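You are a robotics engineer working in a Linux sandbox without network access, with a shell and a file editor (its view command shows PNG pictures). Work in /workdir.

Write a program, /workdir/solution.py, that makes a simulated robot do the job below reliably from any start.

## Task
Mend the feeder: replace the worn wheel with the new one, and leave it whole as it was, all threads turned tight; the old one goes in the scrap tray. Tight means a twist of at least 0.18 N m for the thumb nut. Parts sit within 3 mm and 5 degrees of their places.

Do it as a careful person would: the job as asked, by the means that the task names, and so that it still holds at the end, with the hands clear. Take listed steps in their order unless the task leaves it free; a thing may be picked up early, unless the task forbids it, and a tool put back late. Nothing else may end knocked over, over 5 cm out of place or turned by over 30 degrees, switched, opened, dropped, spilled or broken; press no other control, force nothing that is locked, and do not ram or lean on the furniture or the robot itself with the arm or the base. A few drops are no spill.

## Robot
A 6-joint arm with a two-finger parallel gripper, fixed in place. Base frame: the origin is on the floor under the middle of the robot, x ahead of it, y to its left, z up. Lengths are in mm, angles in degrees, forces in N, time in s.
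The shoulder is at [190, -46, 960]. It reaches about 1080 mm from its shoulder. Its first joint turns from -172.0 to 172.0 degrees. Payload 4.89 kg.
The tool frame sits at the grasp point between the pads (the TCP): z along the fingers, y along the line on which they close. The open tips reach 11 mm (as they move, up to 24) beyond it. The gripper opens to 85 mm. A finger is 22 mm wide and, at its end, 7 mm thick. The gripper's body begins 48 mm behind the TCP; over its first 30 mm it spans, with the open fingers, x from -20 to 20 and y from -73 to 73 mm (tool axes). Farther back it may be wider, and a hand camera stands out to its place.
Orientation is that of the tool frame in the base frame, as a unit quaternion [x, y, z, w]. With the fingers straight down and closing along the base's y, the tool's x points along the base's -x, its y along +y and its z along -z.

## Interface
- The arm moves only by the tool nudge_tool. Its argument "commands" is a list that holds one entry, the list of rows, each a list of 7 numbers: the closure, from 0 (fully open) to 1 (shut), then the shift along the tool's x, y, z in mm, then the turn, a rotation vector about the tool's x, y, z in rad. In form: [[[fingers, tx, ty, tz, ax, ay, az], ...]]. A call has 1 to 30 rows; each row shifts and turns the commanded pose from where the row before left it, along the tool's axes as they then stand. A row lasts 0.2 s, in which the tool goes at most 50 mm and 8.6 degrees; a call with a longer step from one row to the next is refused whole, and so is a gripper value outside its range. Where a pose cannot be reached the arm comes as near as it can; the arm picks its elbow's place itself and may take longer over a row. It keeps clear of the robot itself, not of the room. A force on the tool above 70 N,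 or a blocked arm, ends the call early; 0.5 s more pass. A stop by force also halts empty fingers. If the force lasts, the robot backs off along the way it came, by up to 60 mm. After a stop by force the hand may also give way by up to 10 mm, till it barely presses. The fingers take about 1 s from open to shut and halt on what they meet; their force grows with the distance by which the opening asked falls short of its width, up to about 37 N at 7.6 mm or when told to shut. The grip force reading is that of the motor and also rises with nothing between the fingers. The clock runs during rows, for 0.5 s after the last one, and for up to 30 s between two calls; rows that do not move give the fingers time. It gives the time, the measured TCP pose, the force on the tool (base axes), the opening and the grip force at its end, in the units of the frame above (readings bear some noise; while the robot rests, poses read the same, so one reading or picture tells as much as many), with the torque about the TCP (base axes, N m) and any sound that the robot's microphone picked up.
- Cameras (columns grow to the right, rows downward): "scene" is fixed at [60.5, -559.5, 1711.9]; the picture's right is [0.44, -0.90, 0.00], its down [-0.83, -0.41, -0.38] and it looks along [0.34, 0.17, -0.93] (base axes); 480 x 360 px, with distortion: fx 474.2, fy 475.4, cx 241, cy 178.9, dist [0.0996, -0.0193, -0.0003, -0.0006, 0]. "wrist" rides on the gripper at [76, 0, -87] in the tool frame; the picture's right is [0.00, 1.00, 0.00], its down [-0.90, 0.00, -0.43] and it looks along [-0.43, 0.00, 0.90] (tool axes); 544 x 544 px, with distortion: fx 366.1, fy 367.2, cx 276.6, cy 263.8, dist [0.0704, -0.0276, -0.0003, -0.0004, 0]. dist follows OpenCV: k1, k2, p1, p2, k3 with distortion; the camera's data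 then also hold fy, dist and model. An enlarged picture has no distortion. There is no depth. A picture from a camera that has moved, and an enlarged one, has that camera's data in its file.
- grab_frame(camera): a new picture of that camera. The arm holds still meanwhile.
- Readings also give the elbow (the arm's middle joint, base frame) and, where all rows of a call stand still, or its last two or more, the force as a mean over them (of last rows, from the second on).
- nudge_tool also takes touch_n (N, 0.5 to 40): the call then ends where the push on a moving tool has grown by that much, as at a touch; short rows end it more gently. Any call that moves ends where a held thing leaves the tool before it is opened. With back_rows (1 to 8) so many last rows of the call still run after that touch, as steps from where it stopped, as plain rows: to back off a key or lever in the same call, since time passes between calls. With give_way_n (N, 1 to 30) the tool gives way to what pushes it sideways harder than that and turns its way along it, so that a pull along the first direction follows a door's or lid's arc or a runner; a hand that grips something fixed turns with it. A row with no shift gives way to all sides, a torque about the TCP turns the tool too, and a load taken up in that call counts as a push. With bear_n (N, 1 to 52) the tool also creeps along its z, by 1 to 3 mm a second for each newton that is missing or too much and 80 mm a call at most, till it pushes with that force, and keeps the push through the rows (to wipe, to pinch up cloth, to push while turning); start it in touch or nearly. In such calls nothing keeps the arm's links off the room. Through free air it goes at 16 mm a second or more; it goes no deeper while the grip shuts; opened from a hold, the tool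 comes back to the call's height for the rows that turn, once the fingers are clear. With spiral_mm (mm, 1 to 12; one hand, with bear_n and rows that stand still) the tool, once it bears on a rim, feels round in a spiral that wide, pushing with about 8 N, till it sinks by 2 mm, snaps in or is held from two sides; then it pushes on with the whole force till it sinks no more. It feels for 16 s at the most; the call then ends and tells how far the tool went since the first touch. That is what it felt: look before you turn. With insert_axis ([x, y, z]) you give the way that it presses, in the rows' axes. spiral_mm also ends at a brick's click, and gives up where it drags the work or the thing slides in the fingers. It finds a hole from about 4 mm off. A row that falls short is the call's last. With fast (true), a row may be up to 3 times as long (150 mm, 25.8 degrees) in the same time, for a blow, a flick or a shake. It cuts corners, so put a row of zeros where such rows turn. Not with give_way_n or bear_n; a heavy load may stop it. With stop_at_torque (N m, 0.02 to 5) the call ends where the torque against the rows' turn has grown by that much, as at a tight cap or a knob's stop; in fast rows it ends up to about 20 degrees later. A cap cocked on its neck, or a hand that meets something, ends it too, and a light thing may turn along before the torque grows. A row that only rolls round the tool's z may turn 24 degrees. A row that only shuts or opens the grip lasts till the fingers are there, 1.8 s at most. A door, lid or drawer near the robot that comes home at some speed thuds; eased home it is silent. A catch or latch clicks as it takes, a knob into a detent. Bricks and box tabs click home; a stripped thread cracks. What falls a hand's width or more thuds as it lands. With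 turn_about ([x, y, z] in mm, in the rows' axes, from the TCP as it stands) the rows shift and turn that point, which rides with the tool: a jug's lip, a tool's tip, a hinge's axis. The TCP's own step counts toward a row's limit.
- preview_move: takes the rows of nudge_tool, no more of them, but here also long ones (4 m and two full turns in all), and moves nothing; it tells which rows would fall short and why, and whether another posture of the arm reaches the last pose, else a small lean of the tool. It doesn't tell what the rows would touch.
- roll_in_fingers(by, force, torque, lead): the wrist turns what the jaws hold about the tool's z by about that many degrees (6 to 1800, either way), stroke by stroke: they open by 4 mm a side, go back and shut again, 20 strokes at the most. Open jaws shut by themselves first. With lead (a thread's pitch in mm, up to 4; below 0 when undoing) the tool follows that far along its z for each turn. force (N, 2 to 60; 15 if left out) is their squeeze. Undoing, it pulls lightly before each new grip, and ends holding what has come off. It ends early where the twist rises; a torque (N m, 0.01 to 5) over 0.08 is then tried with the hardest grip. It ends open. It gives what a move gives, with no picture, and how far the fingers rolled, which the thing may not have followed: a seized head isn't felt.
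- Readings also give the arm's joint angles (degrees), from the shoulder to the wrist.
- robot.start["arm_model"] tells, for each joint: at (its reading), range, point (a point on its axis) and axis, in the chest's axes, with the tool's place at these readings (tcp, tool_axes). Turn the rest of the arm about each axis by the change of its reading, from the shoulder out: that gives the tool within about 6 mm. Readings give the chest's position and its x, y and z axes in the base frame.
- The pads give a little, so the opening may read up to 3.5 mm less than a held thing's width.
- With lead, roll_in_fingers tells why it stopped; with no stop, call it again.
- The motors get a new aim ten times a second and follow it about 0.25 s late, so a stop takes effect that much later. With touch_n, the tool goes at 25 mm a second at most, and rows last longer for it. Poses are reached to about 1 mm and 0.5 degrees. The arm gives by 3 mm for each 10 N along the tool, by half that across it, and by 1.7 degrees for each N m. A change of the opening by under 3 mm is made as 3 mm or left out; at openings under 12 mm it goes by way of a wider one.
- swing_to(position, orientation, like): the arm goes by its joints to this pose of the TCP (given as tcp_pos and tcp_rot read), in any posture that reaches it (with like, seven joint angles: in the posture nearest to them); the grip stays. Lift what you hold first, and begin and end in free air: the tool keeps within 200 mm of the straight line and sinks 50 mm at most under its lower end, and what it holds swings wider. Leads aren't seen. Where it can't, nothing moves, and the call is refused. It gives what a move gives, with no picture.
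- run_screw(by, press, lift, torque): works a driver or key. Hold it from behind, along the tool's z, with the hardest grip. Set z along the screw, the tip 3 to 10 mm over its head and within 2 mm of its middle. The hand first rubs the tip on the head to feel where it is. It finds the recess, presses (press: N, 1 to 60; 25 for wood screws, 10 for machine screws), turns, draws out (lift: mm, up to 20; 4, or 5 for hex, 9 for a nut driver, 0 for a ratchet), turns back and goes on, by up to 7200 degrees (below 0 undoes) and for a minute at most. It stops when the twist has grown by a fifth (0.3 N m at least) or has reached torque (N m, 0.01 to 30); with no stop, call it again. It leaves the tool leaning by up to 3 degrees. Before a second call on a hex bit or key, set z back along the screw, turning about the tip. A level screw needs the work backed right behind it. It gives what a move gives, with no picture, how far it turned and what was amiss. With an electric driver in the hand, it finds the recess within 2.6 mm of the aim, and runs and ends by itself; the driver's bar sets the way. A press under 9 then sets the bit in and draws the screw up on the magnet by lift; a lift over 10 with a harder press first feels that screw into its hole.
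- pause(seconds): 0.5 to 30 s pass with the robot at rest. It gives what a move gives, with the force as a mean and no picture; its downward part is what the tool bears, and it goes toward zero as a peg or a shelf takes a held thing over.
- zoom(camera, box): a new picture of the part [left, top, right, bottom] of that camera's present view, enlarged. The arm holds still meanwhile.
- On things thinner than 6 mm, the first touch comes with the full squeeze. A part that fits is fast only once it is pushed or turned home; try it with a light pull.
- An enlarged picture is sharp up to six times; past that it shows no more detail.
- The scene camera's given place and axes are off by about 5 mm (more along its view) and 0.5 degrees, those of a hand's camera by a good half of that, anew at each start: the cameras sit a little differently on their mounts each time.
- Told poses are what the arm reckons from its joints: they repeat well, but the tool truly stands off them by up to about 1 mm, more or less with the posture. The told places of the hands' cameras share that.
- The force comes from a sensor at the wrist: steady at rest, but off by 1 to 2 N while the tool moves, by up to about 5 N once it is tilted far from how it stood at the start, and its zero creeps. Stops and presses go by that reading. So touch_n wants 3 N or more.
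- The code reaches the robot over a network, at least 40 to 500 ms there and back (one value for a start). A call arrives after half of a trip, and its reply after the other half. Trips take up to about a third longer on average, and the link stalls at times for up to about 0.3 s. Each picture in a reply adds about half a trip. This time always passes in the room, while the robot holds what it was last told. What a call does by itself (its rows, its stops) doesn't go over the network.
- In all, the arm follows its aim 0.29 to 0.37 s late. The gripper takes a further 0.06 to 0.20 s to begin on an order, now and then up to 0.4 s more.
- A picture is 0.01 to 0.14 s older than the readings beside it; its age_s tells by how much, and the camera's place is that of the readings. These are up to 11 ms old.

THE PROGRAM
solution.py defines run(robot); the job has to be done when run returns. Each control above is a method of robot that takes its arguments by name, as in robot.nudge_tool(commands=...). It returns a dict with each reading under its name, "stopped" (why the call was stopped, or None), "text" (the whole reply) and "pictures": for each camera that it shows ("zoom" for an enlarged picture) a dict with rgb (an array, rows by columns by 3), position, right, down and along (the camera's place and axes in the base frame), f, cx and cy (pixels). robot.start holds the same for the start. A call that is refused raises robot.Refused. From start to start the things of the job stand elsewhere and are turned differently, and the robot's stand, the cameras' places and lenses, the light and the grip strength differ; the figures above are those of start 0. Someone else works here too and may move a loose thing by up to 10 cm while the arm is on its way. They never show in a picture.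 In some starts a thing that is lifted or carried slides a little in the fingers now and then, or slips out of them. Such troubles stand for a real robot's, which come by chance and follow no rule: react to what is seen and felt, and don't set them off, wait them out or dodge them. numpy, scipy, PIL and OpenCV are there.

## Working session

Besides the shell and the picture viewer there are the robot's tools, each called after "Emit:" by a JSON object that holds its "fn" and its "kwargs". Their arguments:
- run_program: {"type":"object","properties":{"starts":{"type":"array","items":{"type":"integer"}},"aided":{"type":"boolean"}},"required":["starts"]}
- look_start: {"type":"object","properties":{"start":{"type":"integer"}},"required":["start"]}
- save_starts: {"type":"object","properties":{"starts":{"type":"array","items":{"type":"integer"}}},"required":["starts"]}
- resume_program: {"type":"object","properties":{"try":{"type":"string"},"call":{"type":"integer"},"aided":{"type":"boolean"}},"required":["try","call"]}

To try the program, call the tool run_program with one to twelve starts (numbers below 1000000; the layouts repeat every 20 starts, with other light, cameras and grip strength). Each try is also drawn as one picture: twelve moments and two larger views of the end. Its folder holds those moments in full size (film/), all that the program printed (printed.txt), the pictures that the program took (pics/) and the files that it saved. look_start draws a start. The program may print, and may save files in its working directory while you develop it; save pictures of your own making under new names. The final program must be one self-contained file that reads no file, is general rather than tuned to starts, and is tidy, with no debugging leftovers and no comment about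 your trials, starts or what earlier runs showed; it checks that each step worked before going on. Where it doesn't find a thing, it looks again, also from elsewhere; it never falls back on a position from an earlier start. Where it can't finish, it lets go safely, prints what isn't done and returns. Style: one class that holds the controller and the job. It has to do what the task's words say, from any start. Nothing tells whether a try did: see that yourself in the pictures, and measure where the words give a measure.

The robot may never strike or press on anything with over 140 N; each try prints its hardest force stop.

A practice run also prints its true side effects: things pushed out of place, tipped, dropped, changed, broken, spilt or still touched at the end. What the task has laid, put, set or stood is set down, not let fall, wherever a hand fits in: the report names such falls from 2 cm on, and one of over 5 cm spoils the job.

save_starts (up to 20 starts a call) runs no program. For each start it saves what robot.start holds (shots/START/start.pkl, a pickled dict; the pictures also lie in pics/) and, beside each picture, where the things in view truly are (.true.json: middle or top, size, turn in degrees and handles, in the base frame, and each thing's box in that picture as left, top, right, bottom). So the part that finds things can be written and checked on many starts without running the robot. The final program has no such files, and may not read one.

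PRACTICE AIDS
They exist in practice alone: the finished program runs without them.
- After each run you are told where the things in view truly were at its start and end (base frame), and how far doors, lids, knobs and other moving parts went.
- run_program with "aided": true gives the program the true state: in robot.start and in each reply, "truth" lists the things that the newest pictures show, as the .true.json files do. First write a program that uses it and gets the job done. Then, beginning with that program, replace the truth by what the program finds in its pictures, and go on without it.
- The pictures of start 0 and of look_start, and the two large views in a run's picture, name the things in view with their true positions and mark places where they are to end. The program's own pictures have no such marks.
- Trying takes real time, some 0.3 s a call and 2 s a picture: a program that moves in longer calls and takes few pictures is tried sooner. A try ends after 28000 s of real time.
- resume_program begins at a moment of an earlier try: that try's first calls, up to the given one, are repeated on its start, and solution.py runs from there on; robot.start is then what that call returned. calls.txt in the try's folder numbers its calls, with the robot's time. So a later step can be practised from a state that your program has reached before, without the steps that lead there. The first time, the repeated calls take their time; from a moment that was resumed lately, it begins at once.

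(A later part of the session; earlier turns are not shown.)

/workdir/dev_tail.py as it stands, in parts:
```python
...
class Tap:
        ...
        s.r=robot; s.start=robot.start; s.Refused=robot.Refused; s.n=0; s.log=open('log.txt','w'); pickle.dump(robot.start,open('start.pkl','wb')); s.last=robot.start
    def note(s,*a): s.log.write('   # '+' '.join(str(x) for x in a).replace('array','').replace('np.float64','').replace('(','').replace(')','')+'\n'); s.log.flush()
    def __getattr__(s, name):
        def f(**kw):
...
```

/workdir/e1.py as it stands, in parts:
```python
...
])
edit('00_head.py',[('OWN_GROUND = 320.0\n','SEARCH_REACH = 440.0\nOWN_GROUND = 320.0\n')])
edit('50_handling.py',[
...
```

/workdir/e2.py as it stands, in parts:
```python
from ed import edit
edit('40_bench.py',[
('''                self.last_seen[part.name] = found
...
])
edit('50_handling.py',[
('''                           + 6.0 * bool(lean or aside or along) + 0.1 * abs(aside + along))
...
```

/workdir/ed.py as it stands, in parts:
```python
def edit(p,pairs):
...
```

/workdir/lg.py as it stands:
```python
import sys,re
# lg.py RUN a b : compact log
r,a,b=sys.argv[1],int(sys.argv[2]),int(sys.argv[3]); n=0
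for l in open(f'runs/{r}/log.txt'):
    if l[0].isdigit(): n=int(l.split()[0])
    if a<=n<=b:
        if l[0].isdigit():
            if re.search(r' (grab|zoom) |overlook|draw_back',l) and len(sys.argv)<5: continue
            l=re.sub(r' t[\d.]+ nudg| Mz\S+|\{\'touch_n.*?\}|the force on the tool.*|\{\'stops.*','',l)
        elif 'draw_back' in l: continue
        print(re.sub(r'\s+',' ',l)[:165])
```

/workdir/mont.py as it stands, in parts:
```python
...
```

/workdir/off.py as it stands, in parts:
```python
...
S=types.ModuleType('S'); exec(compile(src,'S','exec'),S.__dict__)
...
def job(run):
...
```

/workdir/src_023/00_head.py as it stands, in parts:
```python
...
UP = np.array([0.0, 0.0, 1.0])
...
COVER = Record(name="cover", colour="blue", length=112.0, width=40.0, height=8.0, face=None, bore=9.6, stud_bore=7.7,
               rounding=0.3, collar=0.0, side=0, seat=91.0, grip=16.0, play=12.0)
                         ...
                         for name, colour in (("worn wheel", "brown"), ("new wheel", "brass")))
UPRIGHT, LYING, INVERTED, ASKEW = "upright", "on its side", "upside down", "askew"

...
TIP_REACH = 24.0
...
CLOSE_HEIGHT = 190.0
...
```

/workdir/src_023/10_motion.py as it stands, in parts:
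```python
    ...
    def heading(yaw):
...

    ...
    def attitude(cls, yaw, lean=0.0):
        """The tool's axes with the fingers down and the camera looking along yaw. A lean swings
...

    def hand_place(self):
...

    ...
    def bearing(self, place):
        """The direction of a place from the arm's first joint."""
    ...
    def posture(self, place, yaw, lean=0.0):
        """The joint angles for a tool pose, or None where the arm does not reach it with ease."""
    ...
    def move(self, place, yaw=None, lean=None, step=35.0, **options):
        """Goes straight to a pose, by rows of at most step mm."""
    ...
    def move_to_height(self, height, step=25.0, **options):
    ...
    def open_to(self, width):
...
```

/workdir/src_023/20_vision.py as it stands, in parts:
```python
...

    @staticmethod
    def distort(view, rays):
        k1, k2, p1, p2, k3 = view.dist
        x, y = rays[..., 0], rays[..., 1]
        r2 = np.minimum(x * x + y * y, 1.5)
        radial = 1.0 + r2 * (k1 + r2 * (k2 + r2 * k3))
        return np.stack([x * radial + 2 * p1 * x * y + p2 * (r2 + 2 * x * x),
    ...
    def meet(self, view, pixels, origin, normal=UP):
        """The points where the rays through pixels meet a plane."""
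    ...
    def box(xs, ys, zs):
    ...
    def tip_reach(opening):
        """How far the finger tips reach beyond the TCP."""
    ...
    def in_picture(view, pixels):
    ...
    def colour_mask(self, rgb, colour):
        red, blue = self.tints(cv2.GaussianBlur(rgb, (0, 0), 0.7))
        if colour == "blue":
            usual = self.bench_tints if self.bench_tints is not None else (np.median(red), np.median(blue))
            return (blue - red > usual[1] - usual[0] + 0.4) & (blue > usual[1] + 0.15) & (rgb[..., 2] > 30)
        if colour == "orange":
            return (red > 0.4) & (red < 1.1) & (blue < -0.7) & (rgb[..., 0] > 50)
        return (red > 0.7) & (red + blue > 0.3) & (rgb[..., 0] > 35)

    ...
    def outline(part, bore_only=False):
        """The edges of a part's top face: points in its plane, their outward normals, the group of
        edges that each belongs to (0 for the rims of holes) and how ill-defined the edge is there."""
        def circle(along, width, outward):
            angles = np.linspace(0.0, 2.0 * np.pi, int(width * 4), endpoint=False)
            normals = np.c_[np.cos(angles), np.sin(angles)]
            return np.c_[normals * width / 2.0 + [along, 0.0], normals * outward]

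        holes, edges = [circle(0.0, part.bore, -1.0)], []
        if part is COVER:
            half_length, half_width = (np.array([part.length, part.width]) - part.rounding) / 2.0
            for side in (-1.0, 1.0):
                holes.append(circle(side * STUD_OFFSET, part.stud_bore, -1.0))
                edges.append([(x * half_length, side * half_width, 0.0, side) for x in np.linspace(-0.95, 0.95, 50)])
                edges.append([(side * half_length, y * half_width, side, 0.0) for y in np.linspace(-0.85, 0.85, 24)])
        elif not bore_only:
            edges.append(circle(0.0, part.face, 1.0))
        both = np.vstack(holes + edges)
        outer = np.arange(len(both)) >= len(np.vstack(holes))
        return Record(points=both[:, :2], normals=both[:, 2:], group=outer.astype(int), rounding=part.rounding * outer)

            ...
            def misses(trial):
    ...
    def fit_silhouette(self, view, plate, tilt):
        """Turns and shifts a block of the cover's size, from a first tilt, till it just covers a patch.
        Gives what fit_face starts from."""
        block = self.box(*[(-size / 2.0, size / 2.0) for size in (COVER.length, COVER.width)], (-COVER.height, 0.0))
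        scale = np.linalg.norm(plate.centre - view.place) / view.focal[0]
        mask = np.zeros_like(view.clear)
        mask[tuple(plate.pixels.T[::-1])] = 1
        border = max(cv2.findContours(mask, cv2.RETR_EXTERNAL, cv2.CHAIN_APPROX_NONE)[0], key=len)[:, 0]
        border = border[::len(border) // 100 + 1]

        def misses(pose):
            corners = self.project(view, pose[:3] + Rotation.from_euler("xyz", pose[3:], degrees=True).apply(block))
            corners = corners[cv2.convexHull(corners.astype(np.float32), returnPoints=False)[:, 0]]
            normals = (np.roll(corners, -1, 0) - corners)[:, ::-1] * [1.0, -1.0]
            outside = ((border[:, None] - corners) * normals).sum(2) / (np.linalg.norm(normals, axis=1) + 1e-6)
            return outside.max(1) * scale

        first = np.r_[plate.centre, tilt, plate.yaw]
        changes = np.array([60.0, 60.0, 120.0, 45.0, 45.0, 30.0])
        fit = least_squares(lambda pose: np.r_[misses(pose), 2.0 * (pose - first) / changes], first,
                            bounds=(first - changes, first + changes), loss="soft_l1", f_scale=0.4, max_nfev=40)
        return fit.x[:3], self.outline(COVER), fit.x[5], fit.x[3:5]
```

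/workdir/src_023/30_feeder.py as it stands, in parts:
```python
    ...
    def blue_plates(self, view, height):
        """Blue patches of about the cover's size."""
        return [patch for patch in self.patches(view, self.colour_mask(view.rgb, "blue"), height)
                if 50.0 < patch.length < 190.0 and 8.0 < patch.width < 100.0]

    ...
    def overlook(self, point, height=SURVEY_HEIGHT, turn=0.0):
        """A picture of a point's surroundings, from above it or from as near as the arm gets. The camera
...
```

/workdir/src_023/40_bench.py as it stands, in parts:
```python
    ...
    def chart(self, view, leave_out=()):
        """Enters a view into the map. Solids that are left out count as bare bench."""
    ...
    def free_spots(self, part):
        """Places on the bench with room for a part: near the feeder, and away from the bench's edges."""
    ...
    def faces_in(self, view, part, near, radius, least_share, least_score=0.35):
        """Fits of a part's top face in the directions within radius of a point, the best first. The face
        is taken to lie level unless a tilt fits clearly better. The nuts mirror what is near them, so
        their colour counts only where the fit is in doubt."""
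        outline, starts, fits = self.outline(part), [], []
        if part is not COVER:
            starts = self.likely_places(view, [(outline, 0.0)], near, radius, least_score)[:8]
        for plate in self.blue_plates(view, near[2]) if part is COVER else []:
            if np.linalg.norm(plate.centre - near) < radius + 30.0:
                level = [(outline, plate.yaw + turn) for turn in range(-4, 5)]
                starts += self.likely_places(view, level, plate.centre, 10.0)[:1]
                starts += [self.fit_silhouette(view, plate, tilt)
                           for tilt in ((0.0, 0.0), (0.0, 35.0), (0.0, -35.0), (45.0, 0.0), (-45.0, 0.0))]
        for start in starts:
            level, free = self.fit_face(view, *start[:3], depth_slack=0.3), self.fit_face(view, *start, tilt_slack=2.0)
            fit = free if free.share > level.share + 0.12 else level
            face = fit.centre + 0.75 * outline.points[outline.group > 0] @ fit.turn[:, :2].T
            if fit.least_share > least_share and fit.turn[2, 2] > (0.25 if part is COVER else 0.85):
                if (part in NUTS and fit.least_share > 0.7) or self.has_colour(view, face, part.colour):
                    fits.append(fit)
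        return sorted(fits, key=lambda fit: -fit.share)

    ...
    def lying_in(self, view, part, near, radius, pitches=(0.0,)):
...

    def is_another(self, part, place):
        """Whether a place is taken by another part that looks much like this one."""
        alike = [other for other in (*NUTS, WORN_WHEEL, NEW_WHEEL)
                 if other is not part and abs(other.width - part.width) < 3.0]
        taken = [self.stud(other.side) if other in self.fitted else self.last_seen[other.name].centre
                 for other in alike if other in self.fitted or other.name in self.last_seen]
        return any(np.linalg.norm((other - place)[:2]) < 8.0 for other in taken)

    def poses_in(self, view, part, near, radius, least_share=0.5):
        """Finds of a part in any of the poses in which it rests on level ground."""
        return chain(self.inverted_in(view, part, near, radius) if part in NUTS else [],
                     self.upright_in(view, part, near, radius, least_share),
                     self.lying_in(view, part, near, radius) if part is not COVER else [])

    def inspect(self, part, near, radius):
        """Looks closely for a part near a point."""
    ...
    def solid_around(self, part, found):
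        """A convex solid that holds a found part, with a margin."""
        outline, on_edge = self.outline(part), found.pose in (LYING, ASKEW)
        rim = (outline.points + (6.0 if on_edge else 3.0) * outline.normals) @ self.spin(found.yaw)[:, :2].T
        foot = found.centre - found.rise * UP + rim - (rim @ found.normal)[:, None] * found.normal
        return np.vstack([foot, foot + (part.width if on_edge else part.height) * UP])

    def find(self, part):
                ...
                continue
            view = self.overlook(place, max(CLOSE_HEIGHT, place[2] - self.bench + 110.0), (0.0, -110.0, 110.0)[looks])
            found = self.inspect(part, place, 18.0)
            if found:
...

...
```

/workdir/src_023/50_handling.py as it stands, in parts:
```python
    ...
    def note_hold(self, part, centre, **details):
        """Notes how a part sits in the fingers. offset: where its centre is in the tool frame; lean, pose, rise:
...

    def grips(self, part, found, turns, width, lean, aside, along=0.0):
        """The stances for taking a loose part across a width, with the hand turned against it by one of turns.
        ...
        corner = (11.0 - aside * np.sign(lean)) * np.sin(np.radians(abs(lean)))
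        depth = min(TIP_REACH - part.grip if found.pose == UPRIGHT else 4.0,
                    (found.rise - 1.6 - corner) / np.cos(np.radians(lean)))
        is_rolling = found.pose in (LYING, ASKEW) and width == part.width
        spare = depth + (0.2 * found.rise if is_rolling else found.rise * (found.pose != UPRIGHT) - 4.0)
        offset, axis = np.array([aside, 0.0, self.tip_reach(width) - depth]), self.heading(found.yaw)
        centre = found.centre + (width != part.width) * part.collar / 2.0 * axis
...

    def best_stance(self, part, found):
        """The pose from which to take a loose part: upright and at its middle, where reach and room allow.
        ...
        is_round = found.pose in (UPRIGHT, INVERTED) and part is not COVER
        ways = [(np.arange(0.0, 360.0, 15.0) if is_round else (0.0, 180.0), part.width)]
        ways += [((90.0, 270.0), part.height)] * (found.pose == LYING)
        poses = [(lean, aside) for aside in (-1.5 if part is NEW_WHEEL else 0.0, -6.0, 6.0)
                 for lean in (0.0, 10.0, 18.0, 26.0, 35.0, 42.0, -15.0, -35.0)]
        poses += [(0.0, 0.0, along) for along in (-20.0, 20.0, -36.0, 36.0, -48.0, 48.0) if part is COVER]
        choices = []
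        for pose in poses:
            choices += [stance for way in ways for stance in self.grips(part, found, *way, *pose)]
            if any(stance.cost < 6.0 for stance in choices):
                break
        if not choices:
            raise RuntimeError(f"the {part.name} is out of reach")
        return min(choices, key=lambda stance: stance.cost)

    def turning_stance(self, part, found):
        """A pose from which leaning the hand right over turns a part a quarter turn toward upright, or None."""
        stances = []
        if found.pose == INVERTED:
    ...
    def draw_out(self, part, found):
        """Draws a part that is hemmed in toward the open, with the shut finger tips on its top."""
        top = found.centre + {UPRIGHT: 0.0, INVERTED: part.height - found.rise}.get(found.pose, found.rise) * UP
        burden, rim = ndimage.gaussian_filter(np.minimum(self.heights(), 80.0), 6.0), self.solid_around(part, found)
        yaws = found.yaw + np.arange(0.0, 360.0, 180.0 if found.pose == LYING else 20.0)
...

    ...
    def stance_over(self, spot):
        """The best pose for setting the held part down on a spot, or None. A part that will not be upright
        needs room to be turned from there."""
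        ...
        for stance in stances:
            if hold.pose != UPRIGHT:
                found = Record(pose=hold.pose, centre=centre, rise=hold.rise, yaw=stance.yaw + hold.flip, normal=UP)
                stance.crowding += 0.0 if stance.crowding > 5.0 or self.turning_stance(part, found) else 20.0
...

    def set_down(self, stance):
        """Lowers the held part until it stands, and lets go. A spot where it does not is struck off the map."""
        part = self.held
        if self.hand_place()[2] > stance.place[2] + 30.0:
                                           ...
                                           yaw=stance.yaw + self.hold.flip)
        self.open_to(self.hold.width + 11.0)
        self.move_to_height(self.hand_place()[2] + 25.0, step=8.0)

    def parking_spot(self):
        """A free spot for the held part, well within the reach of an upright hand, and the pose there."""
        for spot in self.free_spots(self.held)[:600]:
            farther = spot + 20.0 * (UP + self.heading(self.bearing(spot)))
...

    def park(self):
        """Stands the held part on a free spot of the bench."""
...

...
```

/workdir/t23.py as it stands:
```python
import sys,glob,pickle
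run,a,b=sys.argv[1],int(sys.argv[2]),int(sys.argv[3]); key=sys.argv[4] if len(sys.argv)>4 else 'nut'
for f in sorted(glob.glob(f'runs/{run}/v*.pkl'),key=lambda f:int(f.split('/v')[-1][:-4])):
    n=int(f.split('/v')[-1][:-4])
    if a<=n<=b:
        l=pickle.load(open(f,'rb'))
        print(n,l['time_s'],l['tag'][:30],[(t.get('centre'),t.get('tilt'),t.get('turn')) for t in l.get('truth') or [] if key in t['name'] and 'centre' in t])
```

Emit:
{"fn": "run_program", "kwargs": {"starts": [4,6,8,11,13,1], "aided": true}}

```text
start 4: the simulator could not run this start; take another

start 6: the program ran to its end; ended at 1633 s after 858 calls; force stops 0; side effects: none; picture: runs/024_start6/film.png
truly, at the start (base frame, mm): new wheel middle [567.0, 270.0, 748.0], turned -124.0 degrees; feeder cover middle [630.0, 355.0, 835.0], turned 0.0 degrees; thumb nut middle [588.0, 355.0, 846.0], turned 0.0 degrees; thumb nut middle [672.0, 355.0, 846.0], turned 0.0 degrees; worn wheel middle [630.0, 355.0, 809.0], turned 0.0 degrees; scrap tray top [391.0, 399.0, 744.0], turned 13.0 degrees; insulating tape middle [270.0, 745.0, 749.0], turned 180.0 degrees; wiring chart middle [-100.0, 684.0, 873.0], turned 0.0 degrees; scrap tray middle [391.0, 399.0, 752.0], turned 13.0 degrees; blue plug middle [105.0, 295.0, 746.0], turned -90.0 degrees
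truly, at the end (base frame, mm): new wheel middle [539.0, 435.0, 748.0], turned -80.0 degrees; spacer bush middle [500.0, 325.0, 747.0], turned -16.0 degrees; feeder cover middle [790.0, 426.0, 744.0], turned -90.0 degrees; thumb nut middle [500.0, 385.0, 747.0], turned -39.0 degrees; thumb nut middle [610.0, 446.0, 747.0], turned -60.0 degrees; worn wheel middle [391.0, 400.0, 752.0], turned -15.0 degrees; scrap tray top [391.0, 399.0, 744.0], turned 13.0 degrees; scrap tray middle [391.0, 399.0, 752.0], turned 13.0 degrees; feeder leaflet middle [671.0, 658.0, 873.0], turned 14.0 degrees
left thumb nut 1/1; right thumb nut 1/1; cover 6/6; spacer bush 2/2; new wheel 2/2

start 8: the simulator could not run this start; take another

start 11: the simulator could not run this start; take another

start 13: the simulator could not run this start; take another

start 1: the simulator could not run this start; take another
```

```bash
cd /workdir; for k in 4 8 11 13 1; do echo "== $k"; ls runs/024_start$k | grep -v "^v[0-9]" | tr '\n' ' '; ls runs/024_start$k | wc -l; du -sh runs/024_start$k; tail -3 runs/024_start$k/toss.txt 2>/dev/null; tail -2 runs/024_start$k/log.txt 2>/dev/null| cut -c1-200; done; free -g | head -2
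```

```text
== 4
log.txt pics printed.txt solution.py start.pkl toss.txt 344
266M	runs/024_start4
      764 Trying again: no free spot was found for the spacer bush.
      764 Trying again: no free spot was found for the spacer bush.
FAILED no free spot was found for the spacer bush
   # draw_back 
   # draw_back 
== 8
log.txt pics printed.txt solution.py start.pkl toss.txt 244
185M	runs/024_start8
      615 Trying again: no free spot was found for the spacer bush.
      615 Trying again: no free spot was found for the spacer bush.
FAILED no free spot was found for the spacer bush
   # draw_back 
   # draw_back 
== 11
log.txt pics printed.txt solution.py start.pkl toss.txt 292
223M	runs/024_start11
      659 Trying again: no free spot was found for the spacer bush.
      659 Trying again: no free spot was found for the spacer bush.
FAILED no free spot was found for the spacer bush
   # draw_back 
   # draw_back 
== 13
log.txt pics printed.txt solution.py start.pkl toss.txt 218
171M	runs/024_start13
      548 Trying again: no free spot was found for the spacer bush.
      548 Trying again: no free spot was found for the spacer bush.
FAILED no free spot was found for the spacer bush
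   # draw_back 
   # draw_back 
== 1
log.txt pics printed.txt solution.py start.pkl toss.txt 250
196M	runs/024_start1
      545 Trying again: no free spot was found for the spacer bush.
      545 Trying again: no free spot was found for the spacer bush.
FAILED no free spot was found for the spacer bush
   # draw_back 
   # draw_back 
               total        used        free      shared  buff/cache   available
Mem:               3           0           2           0           1           3
```

```bash
cd /workdir; for k in 1 3 17; do tail -2 runs/021_start$k/toss.txt; done; for k in 4 8 11 13 1; do grep -v draw_back runs/024_start$k/log.txt | tail -5 | grep "#" | cut -c1-150; done; grep -c . runs/024_start*/toss.txt; for k in 4 8 11 13 1; do echo "== $k"; grep -v "no free spot" runs/024_start$k/toss.txt | grep -v "TOSS\|in hand\|landed" | cut -c1-100; done
```

```text
      619 Trying again: no free spot was found for the spacer bush.
FAILED no free spot was found for the spacer bush
      410 Trying again: no free spot was found for the spacer bush.
FAILED no free spot was found for the spacer bush
      698 Trying again: no free spot was found for the spacer bush.
FAILED no free spot was found for the spacer bush
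   # note_hold 'spacer bush', [ 0.81,  0.  , 23.04], 35.0
   # grasp 'spacer bush', 'on its side', [647.66, 458.48, 767.52], -13, 35.0, 1.9
   # note_hold 'spacer bush', [ 0.39,  0.  , 22.26], 35.0
   # grasp 'spacer bush', 'on its side', [ 307.56, -682.83,  766.72], -64, 35.0, 0.0
   # note_hold 'spacer bush', [-0.41,  0.  , 22.89], 35.0
   # grasp 'spacer bush', 'on its side', [ 439.85, -438.63,  771.42], 38, 35.0, 0.0
   # note_hold 'spacer bush', [ 0.3 , -0.  , 23.19], 35.0
   # grasp 'spacer bush', 'on its side', [ 402.54, -481.11,  767.12], 6, 35.0, 0.0
   # note_hold 'spacer bush', [-0.73,  0.  , 22.06], 35.0
   # grasp 'spacer bush', 'on its side', [439.81, 348.37, 767.02], 32, 35.0, 0.0
runs/024_start1/toss.txt:54
runs/024_start11/toss.txt:58
runs/024_start13/toss.txt:56
runs/024_start4/toss.txt:58
runs/024_start6/toss.txt:44
runs/024_start8/toss.txt:57
== 4
      98 Trying again: the left thumb nut slipped out of the fingers.
      478 Trying again: the cover had to be drawn into the open.
      521 Trying again: the fingers did not close on the cover.
      540 Trying again: the fingers did not close on the cover.
      556 Trying again: the cover had to be drawn into the open.
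      675    [heard] thud 675 1193.7 open_to<toss
== 8
      256    [heard] thud 256 456.0 open_to<toss
      430 Trying again: the cover slipped out of the fingers.
      454 Trying again: the cover slipped out of the fingers.
== 11
      101    [heard] thud 101 194.3 open_to<toss
      209 Trying again: the fingers did not close on the left thumb nut.
      402 Trying again: the cover had to be drawn into the open.
      473 Trying again: the cover had to be drawn into the open.
FAILED the cover was not found
== 13
      214 Trying again: the right thumb nut slipped out of the fingers.
      297 Trying again: the cover had to be drawn into the open.
      337 Trying again: the cover had to be drawn into the open.
      385 Trying again: the fingers met something on their way down.
      508    [heard] thud 508 971.1 open_to<toss
== 1
      100    [heard] thud 100 165.2 open_to<toss
      101    [heard] thud 101 166.3 open_to<draw_back<toss
FAILED the left thumb nut was not found
      459 Trying again: the cover had to be drawn into the open.
```

```bash
cd /workdir; grep -B4 "FAILED the" runs/024_start11/toss.txt runs/024_start1/toss.txt | cut -c1-130; sed -n '/call 459/,/FAILED/p' runs/024_start11/toss.txt | head -3;  python3 t23.py 024_start11 455 560 cover | cut -c1-110 | awk '{k=$4 $5 $6; if(k!=p && $4!="[]") print; if($4!="[]") p=k}'; python3 t23.py 024_start1 95 240 nut | cut -c1-150 | awk '{k=$4 $5 $6 $9 $10; if(k!=p && $4!="[]") print; if($4!="[]") p=k}' | head -8; python3 lg.py 024_start4 470 560 | grep "#\|squeeze" | cut -c1-140 | grep -v sightings
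```

```text
runs/024_start11/toss.txt-      473 Trying again: the cover had to be drawn into the open.
runs/024_start11/toss.txt-   in hand at 494
runs/024_start11/toss.txt-TOSS cover [-63   8 143] 0 call 499
runs/024_start11/toss.txt-   landed ('[-225    0   20]', 90)
runs/024_start11/toss.txt:FAILED the cover was not found
--
runs/024_start1/toss.txt-      100    [heard] thud 100 165.2 open_to<toss
runs/024_start1/toss.txt-      101    [heard] thud 101 166.3 open_to<draw_back<toss
runs/024_start1/toss.txt-TOSS left thumb nut [ 89  -6 128] -35 call 102
runs/024_start1/toss.txt-   landed ('[ 347  282 -733]', 0)
runs/024_start1/toss.txt:FAILED the left thumb nut was not found
456 922.3 look_closely<on_its_seat<look_ [([613.0, -650.0, 744.0], 0, None)]
478 974.1 look<l<overlook<all_sightings [([584.0, -666.0, 744.0], 0, None)]
494 1012.6 look_closely<check_hold<pick_u [([583.0, -666.0, 766.0], 0, None)]
502 1026.9 look<l<overlook<all_sightings [([506.0, -355.0, 760.0], 90, None)]
95 157.5 look_closely<check_hold<take_o [([538.0, 355.0, 867.0], 0, None), ([622.0, 355.0, 846.0], 0, None)]
105 171.5 look<l<overlook<all_sightings [([927.0, 637.0, 7.0], 0, None), ([622.0, 355.0, 846.0], 0, None)]
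 # inspect 'cover', [576.34, 426.27, 763.36], [-0.05, 0.13, -1.11], 'upright', 15, 15 
 # best_stance 'cover', [529.97, 413.77, 765.56], 15, 0.0, 39.0 
 # draw_out 'cover', 'upright', [576.28, 426.4 , 762.25] 
 # inspect 'cover', [579.97, 448.47, 762.58], [-0.15, 0.63, 0.06], 'upright', 15, 15 
 # best_stance 'cover', [614.59, 458.43, 786.17], 15, 0.0, 2.2 
496 open_to<squeeze<grasp<pick_up p[615.1, 458.1, 786.8] j7=13.7 F[0.3, 0.1, 0.0] o40.7/42 
 # note_hold 'cover', [36.29, 0. , 24.02], -11.83 
 # grasp 'cover', 'upright', [614.59, 458.43, 786.17], 15, 0.0, 2.2 
 # check_hold 'cover', 0.25, [36.42, 0.1 , 24.03], -11.55 
 # inspect 'cover', [624.99, 236.87, 755.16], [0.53, 0.24, 0.32], 'upright', 15, 25 
 # best_stance 'cover', [671.79, 249.86, 771.37], 15, 0.0, 17.2 
521 open_to<squeeze<grasp<pick_up p[672.8, 248.8, 781.2] j7=-4.2 F[-2.5, -0.1, 18.6] o20.0/44 
 # inspect 'cover', [629.19, 233.16, 753.7 ], [-0.11, -0.28, 1.21], 'upright', 8, 23 
 # best_stance 'cover', [648.9 , 235.5 , 770.79], 8, 0.0, 17.9 
540 open_to<squeeze<grasp<pick_up p[649.5, 235.5, 771.7] j7=2.1 F[-0.7, 0.0, 3.3] o0.0/34 
 # inspect 'cover', [629.37, 228.91, 748.16], [ 0.01, -0.15, 0.02], 'upright', 7, 0 
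 # best_stance 'cover', [665.14, 232.86, 764.09], 7, 0.0, 0.0 
 # draw_out 'cover', 'upright', [629.38, 228.76, 748.19] 
```

```bash
cd /workdir; grep " zoom " runs/024_start11/log.txt | awk '$1>500 && $1<570{print $1,$4}' | cut -c1-50 | head; python3 t23.py 021_start11 380 700 cover | grep -v "\[\]" | awk '{k=$4 $5 $6; if(k!=p) print; p=k}' | tail -3 | cut -c1-120; grep " zoom " runs/021_start11/log.txt | grep inspect | awk '{print $1}' | tail -12 | tr '\n' ' '; grep -n "FAILED\|TOSS cover" runs/021_start11/toss.txt
```

```text
507 look_closely<inspect<find<stand_up
515 look_closely<inspect<find<stand_up
520 look_closely<sightings_on_feeder<all_sightings
522 look_closely<sightings_on_feeder<all_sightings
530 look_closely<inspect<find<stand_up
539 look_closely<inspect<find<stand_up
556 look_closely<inspect<find<stand_up
564 look_closely<inspect<find<stand_up
470 1039.5 look_closely<on_its_seat<look_ [([516.0, -585.0, 834.0], 75, None)]
536 1196.3 look_closely<on_its_seat<look_ [([516.0, -584.0, 833.0], 74, None)]
602 1360.5 look_closely<on_its_seat<look_ [([516.0, -584.0, 834.0], 76, None)]
547 557 569 577 588 613 623 638 649 660 668 679 15:TOSS cover [  2   1 143] 0 call 378
21:FAILED the cover was not found
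34:FAILED the fingers met something on their way down
47:FAILED the hand met something on its way down
```

```bash
cd /workdir; grep " zoom " runs/021_start11/log.txt | grep inspect | awk '$1>378 && $1<475{print $1}' | tr '\n' ' '; python3 mont.py m.png 400 4 runs/024_start11/v{502,507,515,530}.jpg $(grep " zoom " runs/021_start11/log.txt | grep inspect | awk '$1>378 && $1<475{printf "runs/021_start11/v%03d.jpg\n",$1}' | head -4)
```

```text
392 401 426 436 448 456 
```

View /workdir/m.png

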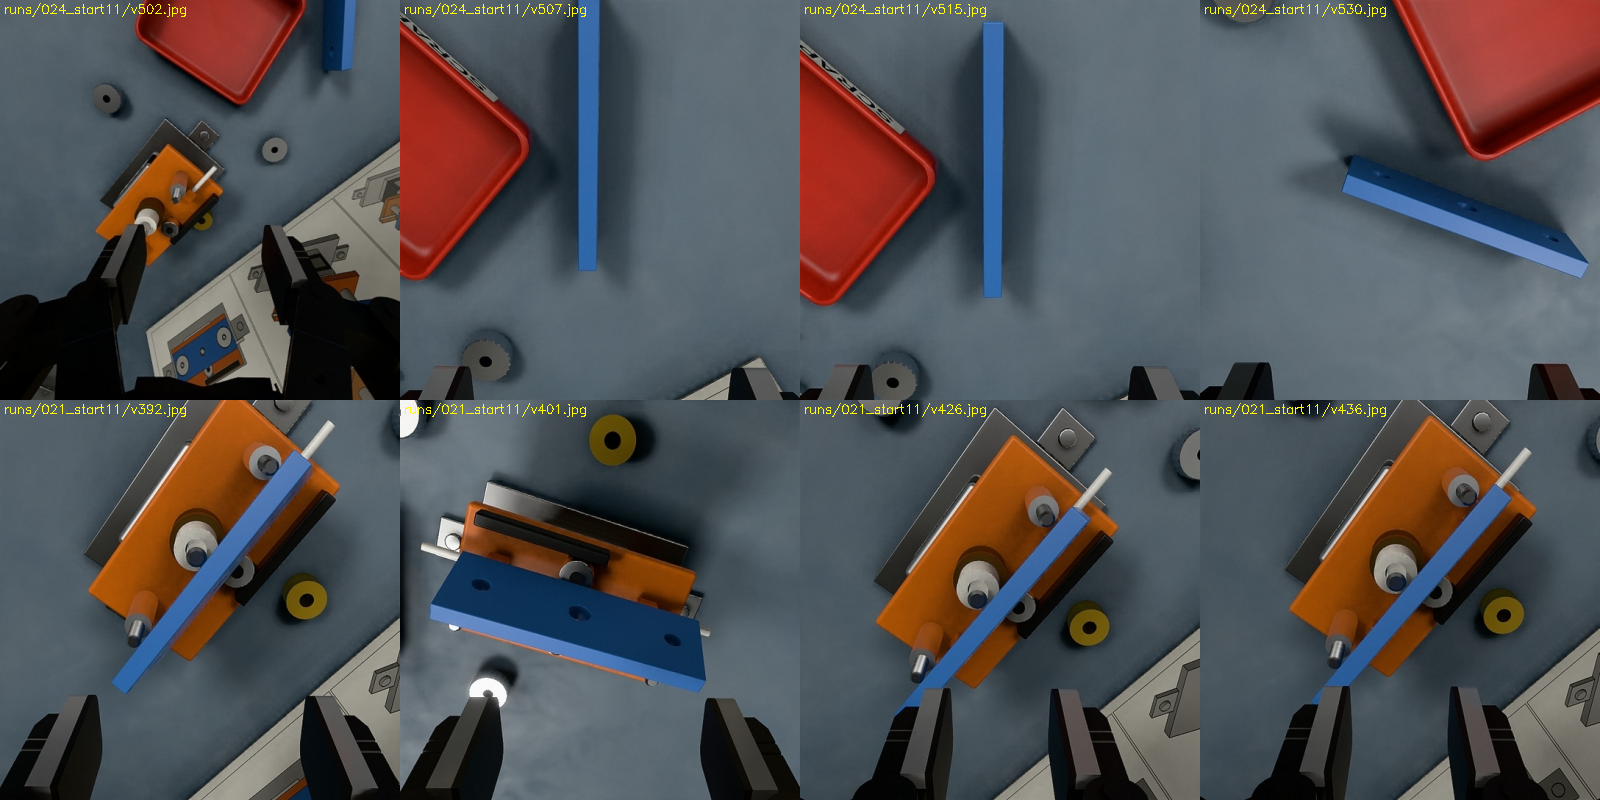

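```bash
cd /workdir; cat > e3.py <<'EOF'
from ed import edit
edit('00_head.py',[('UPRIGHT, LYING, INVERTED, ASKEW = "upright", "on its side", "upside down", "askew"','UPRIGHT, LYING, INVERTED, ASKEW, ON_EDGE = "upright", "on its side", "upside down", "askew", "on its edge"')])
edit('20_vision.py',[
('''till it just covers a patch.
        Gives what fit_face starts from."""''','''till it just covers a patch.
        Gives the middle of its top face, its tilt and yaw, and the mean miss."""'''),
('''        return fit.x[:3], self.outline(COVER), fit.x[5], fit.x[3:5]
''','''        return Record(centre=fit.x[:3], tilt=fit.x[3:5], yaw=fit.x[5], miss=np.abs(misses(fit.x)).mean())

'''),
])
edit('30_feeder.py',[('and 8.0 < patch.width','and 5.0 < patch.width')])
edit('40_bench.py',[
('''                starts += [self.fit_silhouette(view, plate, tilt)
                           for tilt in ((0.0, 0.0), (0.0, 35.0), (0.0, -35.0), (45.0, 0.0), (-45.0, 0.0))]
''','''                blocks = [self.fit_silhouette(view, plate, tilt)
                          for tilt in ((0.0, 0.0), (0.0, 35.0), (0.0, -35.0), (45.0, 0.0), (-45.0, 0.0))]
                starts += [(block.centre, outline, block.yaw, block.tilt) for block in blocks]
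'''),
('''            if fit.least_share > least_share and fit.turn[2, 2] > (0.25 if part is COVER else 0.85):
''','''            faces_up = fit.turn[2, 2] > (0.25 if part is COVER else 0.85) and abs(fit.turn[2, 1]) < 0.75
            if fit.least_share > least_share and faces_up:
'''),
('''    def is_another(self''','''    def on_edge_in(self, view, near, radius):
        """Finds of the cover on one of its long edges. Their centre is the middle of the other."""
        for plate in self.blue_plates(view, near[2]):
            if np.linalg.norm(plate.centre - near) < radius + 30.0 and self.in_picture(view, plate.pixels).all():
                block = min((self.fit_silhouette(view, plate, (roll, 0.0)) for roll in range(-90, 91, 30)),
                            key=lambda block: block.miss)
                along, across, out = Rotation.from_euler("xyz", [*block.tilt, block.yaw], degrees=True).as_matrix().T
                if block.miss < 0.5 and abs(across[2]) > 0.7:
                    top = block.centre + np.sign(across[2]) * COVER.width / 2.0 * across - COVER.height / 2.0 * out
                    normal = (UP - along[2] * along) / np.sqrt(1.0 - along[2] ** 2)
                    yield Record(pose=ON_EDGE, centre=top, rise=COVER.width, yaw=block.yaw, normal=normal)

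    def is_another(self'''),
('''                     self.lying_in(view, part, near, radius) if part is not COVER else [])''','''                     self.on_edge_in(view, near, radius) if part is COVER else self.lying_in(view, part, near, radius))'''),
('on_edge = self.outline(part), found.pose in (LYING, ASKEW)','on_edge = self.outline(part), found.pose not in (UPRIGHT, INVERTED)'),
('''            view = self.overlook(place, max(CLOSE_HEIGHT, place[2] - self.bench + 110.0), (0.0, -110.0, 110.0)[looks])
''','''            height = max(CLOSE_HEIGHT, place[2] - self.bench + 100.0 + 0.5 * part.length)
            view = self.overlook(place, height, (0.0, -110.0, 110.0)[looks])
'''),
])
edit('50_handling.py',[
('''        depth = min(TIP_REACH - part.grip if found.pose == UPRIGHT else 4.0,
                    (found.rise - 1.6 - corner) / np.cos(np.radians(lean)))
        is_rolling = found.pose in (LYING, ASKEW) and width == part.width
        spare = depth + (0.2 * found.rise if is_rolling else found.rise * (found.pose != UPRIGHT) - 4.0)
''','''        depth = min(4.0 if self.top_over(found) else TIP_REACH - part.grip,
                    (found.rise - 1.6 - corner) / np.cos(np.radians(lean)))
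        across_curve = found.pose in (LYING, ASKEW) and width == part.width
        spare = depth + (0.2 * found.rise if across_curve else self.top_over(found) - 4.0)
'''),
('''    def grips(self''','''    @staticmethod
    def top_over(found):
        """How far a found part's top, not counting a collar, lies over its centre."""
        return 0.0 if found.pose in (UPRIGHT, ON_EDGE) else found.rise

    def grips(self'''),
('''        ways = [(np.arange(0.0, 360.0, 15.0) if is_round else (0.0, 180.0), part.width)]
''','''        ways = [(np.arange(0.0, 360.0, 15.0) if is_round else (0.0, 180.0),
                 part.height if found.pose == ON_EDGE else part.width)]
'''),
('''        top = found.centre + {UPRIGHT: 0.0, INVERTED: part.height - found.rise}.get(found.pose, found.rise) * UP
''','''        top = found.centre + (self.top_over(found) + part.collar * (found.pose == INVERTED)) * UP
'''),
(('        """The best pose for setting the held','        if part is COVER:\n            yaws'),
'''        """The best pose for setting the held part down on a spot, or None. A ring that will not be upright
        needs room to be turned from there."""
        part, hold = self.held, self.hold
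        tips = self.box((-11.0, 11.0), [0.0], [self.tip_reach(hold.width)]) - hold.offset
        centre = spot + max(hold.rise, *-tips @ self.attitude(0.0, hold.lean)[2]) * UP
'''),
('            if hold.pose != UPRIGHT:\n','            if hold.pose in (LYING, INVERTED):\n'),
('''        """Lowers the held part until it stands, and lets go. A spot where it does not is struck off the map."""
''','''        """Lowers the held part until it stands, and lets go; the cover is tipped off its edge. A spot where
        a part does not come to stand is struck off the map."""
'''),
('''        self.open_to(self.hold.width + 11.0)
        self.move_to_height(self.hand_place()[2] + 25.0, step=8.0)
''','''        self.open_to(self.hold.width + 11.0)
        if self.hold.pose == ON_EDGE:
            self.move(self.hand_place() + 26.0 * self.aim[:, 1], step=2.0, touch_n=8.0)
        self.move_to_height(self.hand_place()[2] + 25.0, step=8.0)
'''),
(('        for spot in self.free_spots(self.held)','    def park(self)'),
'''        choices = []
        for spot in self.free_spots(self.held)[:600:3]:
            farther = spot + 20.0 * (UP + self.heading(self.bearing(spot)))
            stance = self.posture(farther, self.bearing(spot)) is not None and self.stance_over(spot)
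            choices += [(spot, stance)] if stance else []
            if stance and stance.crowding < 5.0 + 0.5 * len(choices):
                break
        if not choices:
            raise RuntimeError(f"no free spot was found for the {self.held.name}")
        return min(choices, key=lambda choice: choice[1].crowding)

'''),
])
EOF
python3 e3.py; cat > t33.py <<'EOF'
from off import *
import time
for r,ns in (('024_start11',(507,515,530,539,556,564)),('021_start11',(392,401,426,436,448,456))):
  for n in ns:
    j=job('runs/'+r); v=view(j,f'runs/{r}/v{n:03d}.pkl'); j.look_closely=lambda *a: v
    near=j.meet(v,np.array(v.rgb.shape[1::-1])/2.,(v.tcp[2]-(182 if r[:3]=='024' else 110))*S.UP)
    t=time.time(); f=j.inspect(S.COVER,near,18.)
    print(n,f and (f.pose,f.centre,round(f.yaw),f.normal),[(t.get('centre'),t.get('tilt')) for t in v.truth if 'cover' in t['name'] and 'centre' in t],round(time.time()-t,1))
    if f and n in (515,392):
        j.chart(view(j,f'runs/{r}/v{n-2:03d}.pkl'),[j.solid_around(S.COVER,f)]); st=j.best_stance(S.COVER,f); print('   ',st)
        j.aim=j.attitude(st.yaw,st.lean); j.now['tcp_pos']=st.place; j.now['tcp_rot']=S.Rotation.from_matrix(j.aim).as_quat(); j.now['opening']=8
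        j.note_hold(S.COVER,st.centre,lean=st.level_lean,pose=f.pose,rise=f.rise,settled=False); print('   ',j.parking_spot())
r='runs/024_start8'; n=max(int(f.split('/v')[-1][:-4]) for f in glob.glob(r+'/v*.pkl')); j=job(r); v=view(j,f'{r}/v{n}.pkl'); print(v.tag)
for part,pose,rise,off in ((S.BUSH,S.UPRIGHT,6.5,22.5),(S.NEW_WHEEL,S.UPRIGHT,8,19.7),(S.NUT,S.LYING,12.2,23),(S.NUT,S.UPRIGHT,10,20)):
    j.held=part; j.hold=R(offset=np.array([0,0,off]),width=part.width,lean=-54.,pose=pose,rise=rise,flip=0.,settled=False)
    t=time.time(); print(part.name,j.parking_spot(),round(time.time()-t,1))
EOF
python3 t33.py 2>&1 | sed 's/np.float64//g; s/array//g' | cut -c1-260
```

```text
507 None [([506.0, -355.0, 760.0], 90)] 1.9
515 ('on its edge', ([ 508.  , -356.58,  778.09]), 141, ([ 0.03, -0.03,  1.  ])) [([506.0, -355.0, 760.0], 90)] 2.0
    namespace(point=([ 508.  , -356.58,  778.09]), place=([ 508.  , -356.58,  794.01]), yaw=(-38.93487794103402), lean=0.0, crowding=(0.0), width=8.0, centre=([ 508.  , -356.58,  778.09]), spare=4.0, level_lean=(2.4217314432211143), cost=(2.2843462886442225))
    (([ 455.05, -750.26,  740.  ]), namespace(point=([ 455.05, -750.26,  780.  ]), place=([ 454.47, -749.92,  795.91]), yaw=(-30.220697003483423), lean=(2.4217314432211143), crowding=(0.0)))
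530 None [([506.0, -355.0, 760.0], 90)] 1.7
539 ('on its edge', ([ 506.9 , -355.19,  778.64]), 141, ([-0.01,  0.01,  1.  ])) [([506.0, -355.0, 760.0], 90)] 1.9
556 None [([506.0, -355.0, 760.0], 90)] 1.6
564 ('on its edge', ([ 505.7 , -356.73,  776.05]), 141, ([ 0.01, -0.  ,  1.  ])) [([506.0, -355.0, 760.0], 90)] 1.5
392 None [([516.0, -585.0, 833.0], 74)] 1.6
401 ('on its edge', ([ 511.02, -584.85,  851.2 ]), 90, ([-0.  ,  0.01,  1.  ])) [([516.0, -585.0, 833.0], 74)] 1.6
426 None [([516.0, -585.0, 833.0], 75)] 1.8
436 ('on its edge', ([ 517.91, -583.32,  826.09]), 86, ([0.01, 0.18, 0.98])) [([516.0, -585.0, 833.0], 75)] 2.0
448 None [([516.0, -585.0, 833.0], 75)] 1.9
456 None [([516.0, -585.0, 833.0], 75)] 1.6
look_closely<inspect<find<stand_up
spacer bush (([ 314.72, -640.38,  739.3 ]), namespace(point=([ 314.72, -640.38,  748.98]), place=([ 296.53, -640.92,  762.2 ]), yaw=(-178.30908713549024), lean=-54.0, crowding=(0.0))) 0.4
new wheel (([ 314.72, -630.38,  739.3 ]), namespace(point=([ 314.72, -630.38,  750.43]), place=([ 299.95, -636.36,  762.01]), yaw=(-157.99762209062658), lean=-54.0, crowding=(0.023873114734419686))) 0.2
left thumb nut (([ 324.72, -630.38,  739.3 ]), namespace(point=([ 324.72, -630.38,  751.5 ]), place=([ 306.95, -624.88,  765.02]), yaw=(-197.2206214674938), lean=-54.0, crowding=(7.073237694854095))) 0.6
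left thumb nut (([ 314.72, -640.38,  739.3 ]), namespace(point=([ 314.72, -640.38,  750.17]), place=([ 298.55, -640.86,  761.92]), yaw=(-178.30908713549024), lean=-54.0, crowding=(0.0))) 0.3
```

```bash
cd /workdir; cat > t34.py <<'EOF'
from off import *
for r,ns in (('024_start11',(530,556)),('021_start11',(392,401,426,436,448,456))):
  for n in ns:
    j=job('runs/'+r); v=view(j,f'runs/{r}/v{n:03d}.pkl')
    near=j.meet(v,np.array(v.rgb.shape[1::-1])/2.,(v.tcp[2]-(182 if r[:3]=='024' else 110))*S.UP)
    for p in j.blue_plates(v,near[2]):
        print(n,round(p.length),round(p.width),round(np.linalg.norm(p.centre-near)),j.in_picture(v,p.pixels).all(),[(int(b.tilt[0]),round(b.miss,2),int(b.centre[2])) for b in (j.fit_silhouette(v,p,(ro,0.)) for ro in range(-90,91,30))])
EOF
python3 t34.py | sed 's/np.float64//g'
```

```text
530 126 19 35 True [(-90, (1.5), 755), (-90, (1.5), 755), (-74, (3.83), 717), (-13, (6.22), 763), (60, (1.45), 748), (60, (1.45), 748), (89, (1.5), 755)]
556 126 20 28 True [(-90, (1.29), 755), (-90, (1.29), 755), (-26, (6.52), 747), (-11, (6.54), 757), (58, (1.23), 750), (58, (1.23), 750), (89, (1.29), 755)]
392 134 16 8 True [(-99, (0.58), 826), (-76, (4.17), 857), (-54, (4.3), 920), (-6, (4.07), 844), (30, (4.58), 857), (76, (0.58), 829), (80, (0.58), 828)]
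401 134 36 15 True [(-103, (0.19), 830), (-34, (1.07), 845), (-33, (1.07), 844), (-34, (1.07), 844), (28, (4.06), 818), (76, (0.19), 832), (76, (0.19), 832)]
426 133 15 16 True [(-103, (0.67), 827), (-87, (3.82), 869), (-18, (3.81), 852), (0, (3.82), 855), (31, (3.93), 855), (75, (0.66), 828), (77, (0.66), 828)]
436 121 15 3 True [(-102, (0.48), 816), (-101, (0.46), 806), (-74, (5.07), 781), (-44, (4.18), 832), (31, (4.12), 837), (75, (0.53), 816), (78, (0.46), 807)]
448 109 14 8 True [(-98, (0.76), 823), (-97, (1.57), 810), (-28, (3.18), 825), (0, (3.18), 823), (35, (3.18), 835), (79, (0.75), 823), (81, (0.76), 824)]
456 134 37 24 True [(-102, (1.07), 830), (-31, (1.65), 845), (-29, (1.7), 841), (-29, (1.69), 840), (74, (1.19), 830), (77, (1.07), 832), (77, (1.07), 832)]
```

```bash
cd /workdir; sed -i 's/block.miss < 0.5 /block.miss < 0.8 /' src/40_bench.py; cat > t35.py <<'EOF'
from off import *
ims=[]
for r,n in (('024_start11',530),('021_start11',456),('021_start11',392)):
    j=job('runs/'+r); v=view(j,f'runs/{r}/v{n:03d}.pkl'); m=j.colour_mask(v.rgb,'blue')
    im=v.rgb[...,::-1].astype(np.uint8).copy(); cv2.drawContours(im,cv2.findContours(m.astype(np.uint8),cv2.RETR_LIST,cv2.CHAIN_APPROX_NONE)[0],-1,(0,255,0),1); ims.append(cv2.resize(im,(520,520)))
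cv2.imwrite('m.png',np.hstack(ims))
EOF
python3 t35.py
```

```text
(no output)
```

View /workdir/m.png

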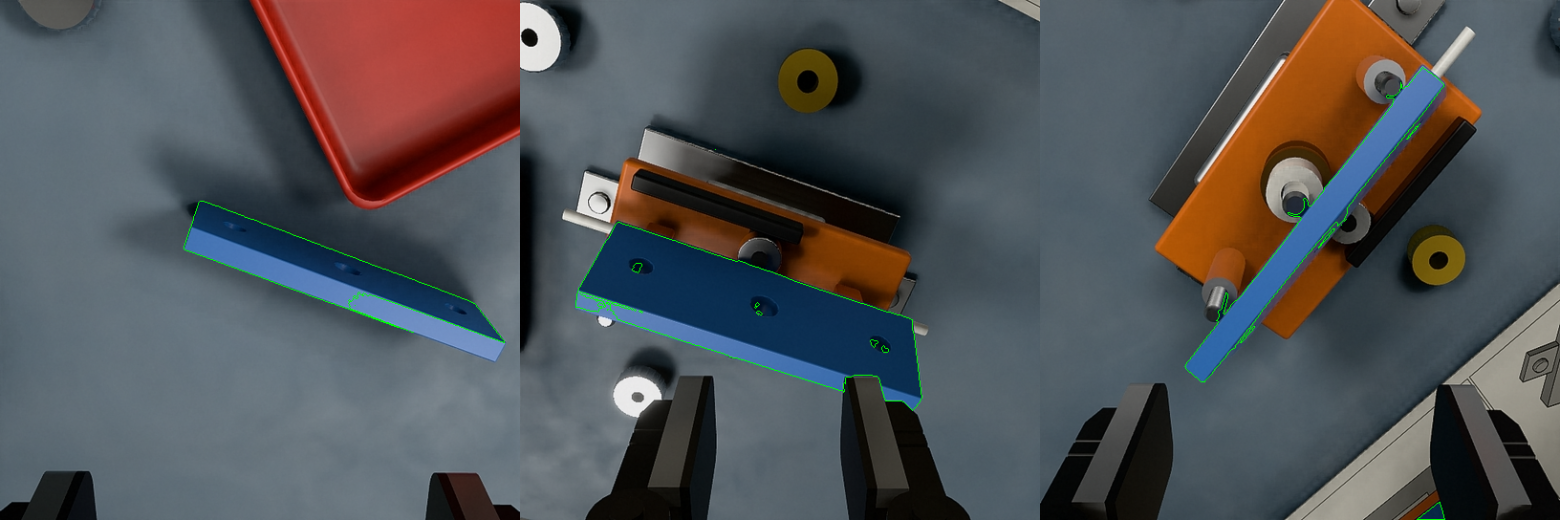

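```bash
cd /workdir; cat > e4.py <<'EOF'
from ed import edit
edit('20_vision.py',[('''            return (blue - red > usual[1] - usual[0] + 0.4) & (blue > usual[1] + 0.15) & (rgb[..., 2] > 30)
''','''            bluer = np.where(rgb[..., 2] > 150, 0.28, 0.4)
            return (blue - red > usual[1] - usual[0] + bluer) & (blue > usual[1] + 0.15) & (rgb[..., 2] > 30)
''')])
EOF
python3 e4.py; python3 t33.py 2>&1 | sed 's/np.float64//g; s/array//g' | grep "^[0-9]" | cut -c1-160; cat t18.py t29.py | head -60
```

```text
507 None [([506.0, -355.0, 760.0], 90)] 1.7
515 ('on its edge', ([ 508.  , -356.58,  778.09]), 141, ([ 0.03, -0.03,  1.  ])) [([506.0, -355.0, 760.0], 90)] 1.8
530 ('on its edge', ([ 506.26, -354.45,  777.26]), 141, ([-0.01,  0.01,  1.  ])) [([506.0, -355.0, 760.0], 90)] 1.5
539 ('on its edge', ([ 506.9 , -355.19,  778.64]), 141, ([-0.01,  0.01,  1.  ])) [([506.0, -355.0, 760.0], 90)] 1.8
556 ('on its edge', ([ 506.73, -354.75,  776.96]), 141, ([-0.,  0.,  1.])) [([506.0, -355.0, 760.0], 90)] 1.5
564 ('on its edge', ([ 505.76, -355.89,  778.31]), 141, ([-0.01,  0.01,  1.  ])) [([506.0, -355.0, 760.0], 90)] 1.5
392 ('on its edge', ([ 512.36, -584.41,  847.74]), 89, ([0.  , 0.1 , 0.99])) [([516.0, -585.0, 833.0], 74)] 1.6
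401 ('on its edge', ([ 510.83, -585.03,  851.28]), 90, ([-0.,  0.,  1.])) [([516.0, -585.0, 833.0], 74)] 1.6
426 ('on its edge', ([ 512.85, -585.24,  845.62]), 88, ([0.  , 0.07, 1.  ])) [([516.0, -585.0, 833.0], 75)] 1.6
436 ('on its edge', ([ 516.7 , -583.87,  827.27]), 87, ([0.01, 0.14, 0.99])) [([516.0, -585.0, 833.0], 75)] 2.0
448 ('on its edge', ([ 514.17, -584.22,  836.93]), 89, ([-0.  , -0.04,  1.  ])) [([516.0, -585.0, 833.0], 75)] 1.9
456 ('on its edge', ([ 511.2 , -585.36,  851.75]), 89, ([-0.  , -0.01,  1.  ])) [([516.0, -585.0, 833.0], 75)] 1.6
from off import *
import re
# collect zooms with non-upright parts
from collections import defaultdict
out=defaultdict(list)
for r in sorted(glob.glob('runs/01[6-9]_start*')):
    try: log=open(r+'/log.txt').read().split('\n')
    except: continue
    for a,b in zip(log,log[1:]):
        if 'zoom look_closely<inspect' in a and '# inspect' in b:
            n=int(a.split()[0]); m=re.match(r"\s+# inspect '([^']+)', \[([^\]]+)\]",b); name=m.group(1); near=np.array([float(x) for x in m.group(2).split(',')])
            out['all'].append((r,n,name,near,b.strip().endswith('None'),'grasp' in a))
pickle.dump(out['all'],open('zooms.pkl','wb'))
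print(len(out['all']))
key=lambda n:{'cover':'feeder cover'}.get(n,n.replace('left ','').replace('right ',''))
rows=[]
for r,n,name,near,none,g in out['all']:
    # truth from this or earlier pictures
    t=None
    for k in range(n,max(0,n-12),-1):
        try: l=pickle.load(open(f'{r}/v{k:03d}.pkl','rb'))
        except: continue
        c=[t for t in l.get('truth') or [] if t['name']==key(name) and 'centre' in t and np.linalg.norm((np.array(t['centre'])-near)[:2])<16]
        if c: t=c[0]; break
    rows.append((r,n,name,near,none,g,t))
pickle.dump(rows,open('zooms.pkl','wb'))
from collections import Counter
print(Counter((key(x[2]),x[6] and round(x[6]['tilt']/10)*10,x[4]) for x in rows))
for x in rows:
    if x[6] and x[6]['tilt']>10 and 'nut' not in x[2]: print(x[0],x[1],x[2],x[6]['tilt'],x[4],x[5])
from off import *
from multiprocessing import Pool
import time
from collections import Counter
cv2.setNumThreads(1)
rows=pickle.load(open('zooms.pkl','rb'))
P={p.name:p for p in (*S.NUTS,S.COVER,S.BUSH,S.WORN_WHEEL,S.NEW_WHEEL)}
def one(x):
    r,n,name,near,none,g,t=x; part=P[name]
    j=job(r); v=view(j,f'{r}/v{n:03d}.pkl'); j.look_closely=lambda *a: v; t0=time.time()
    f=next(j.upright_in(v,part,near,8,.4),None) if g else j.inspect(part,near,14.)
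    err=None
    if f and t:
        c=f.centre-(f.normal*part.height/2 if f.pose==S.UPRIGHT else -2.5*S.UP if f.pose==S.INVERTED else -part.collar/2*j.heading(f.yaw)); err=np.round(c-t['centre'],1)
    return r[5:],n,name[-8:],t and t['tilt'],g,f and f.pose,err,round(time.time()-t0,1)
if __name__=='__main__':
    seen=Counter(); sel=[]
    for x in rows:
        k=(x[0],x[2],x[5],x[6] and tuple(np.round(np.array(x[6]['centre'])/8)))
        seen[k]+=1
        if (x[6] and seen[k]<=(3 if 8<x[6]['tilt']<172 else 1)) or (not x[6] and seen[k] in (2,9)): sel.append(x)
    print(len(sel))
    with Pool(2) as p: res=p.map(one,sel,2)
    pickle.dump(res,open('t29.pkl','wb'))
    print(Counter(('nut' in x[2],x[3] and round(x[3]/30)*30,x[5]) for x in res))
    for x in res:
        want=None if x[3] is None else 'upright' if x[3]<9 or (x[3]>171 and 'nut' not in x[2]) else 'upside down' if x[3]>171 else 'on its side' if x[3]==90 else 'askew'
        if (x[5]!=want and not (x[4] and want=='on its side') and not (want is None and x[5]=='upright')) or (x[6] is not None and np.abs(x[6]).max()>3.2): print(*x)
    print(np.percentile([x[7] for x in res],[50,90,100]))
```

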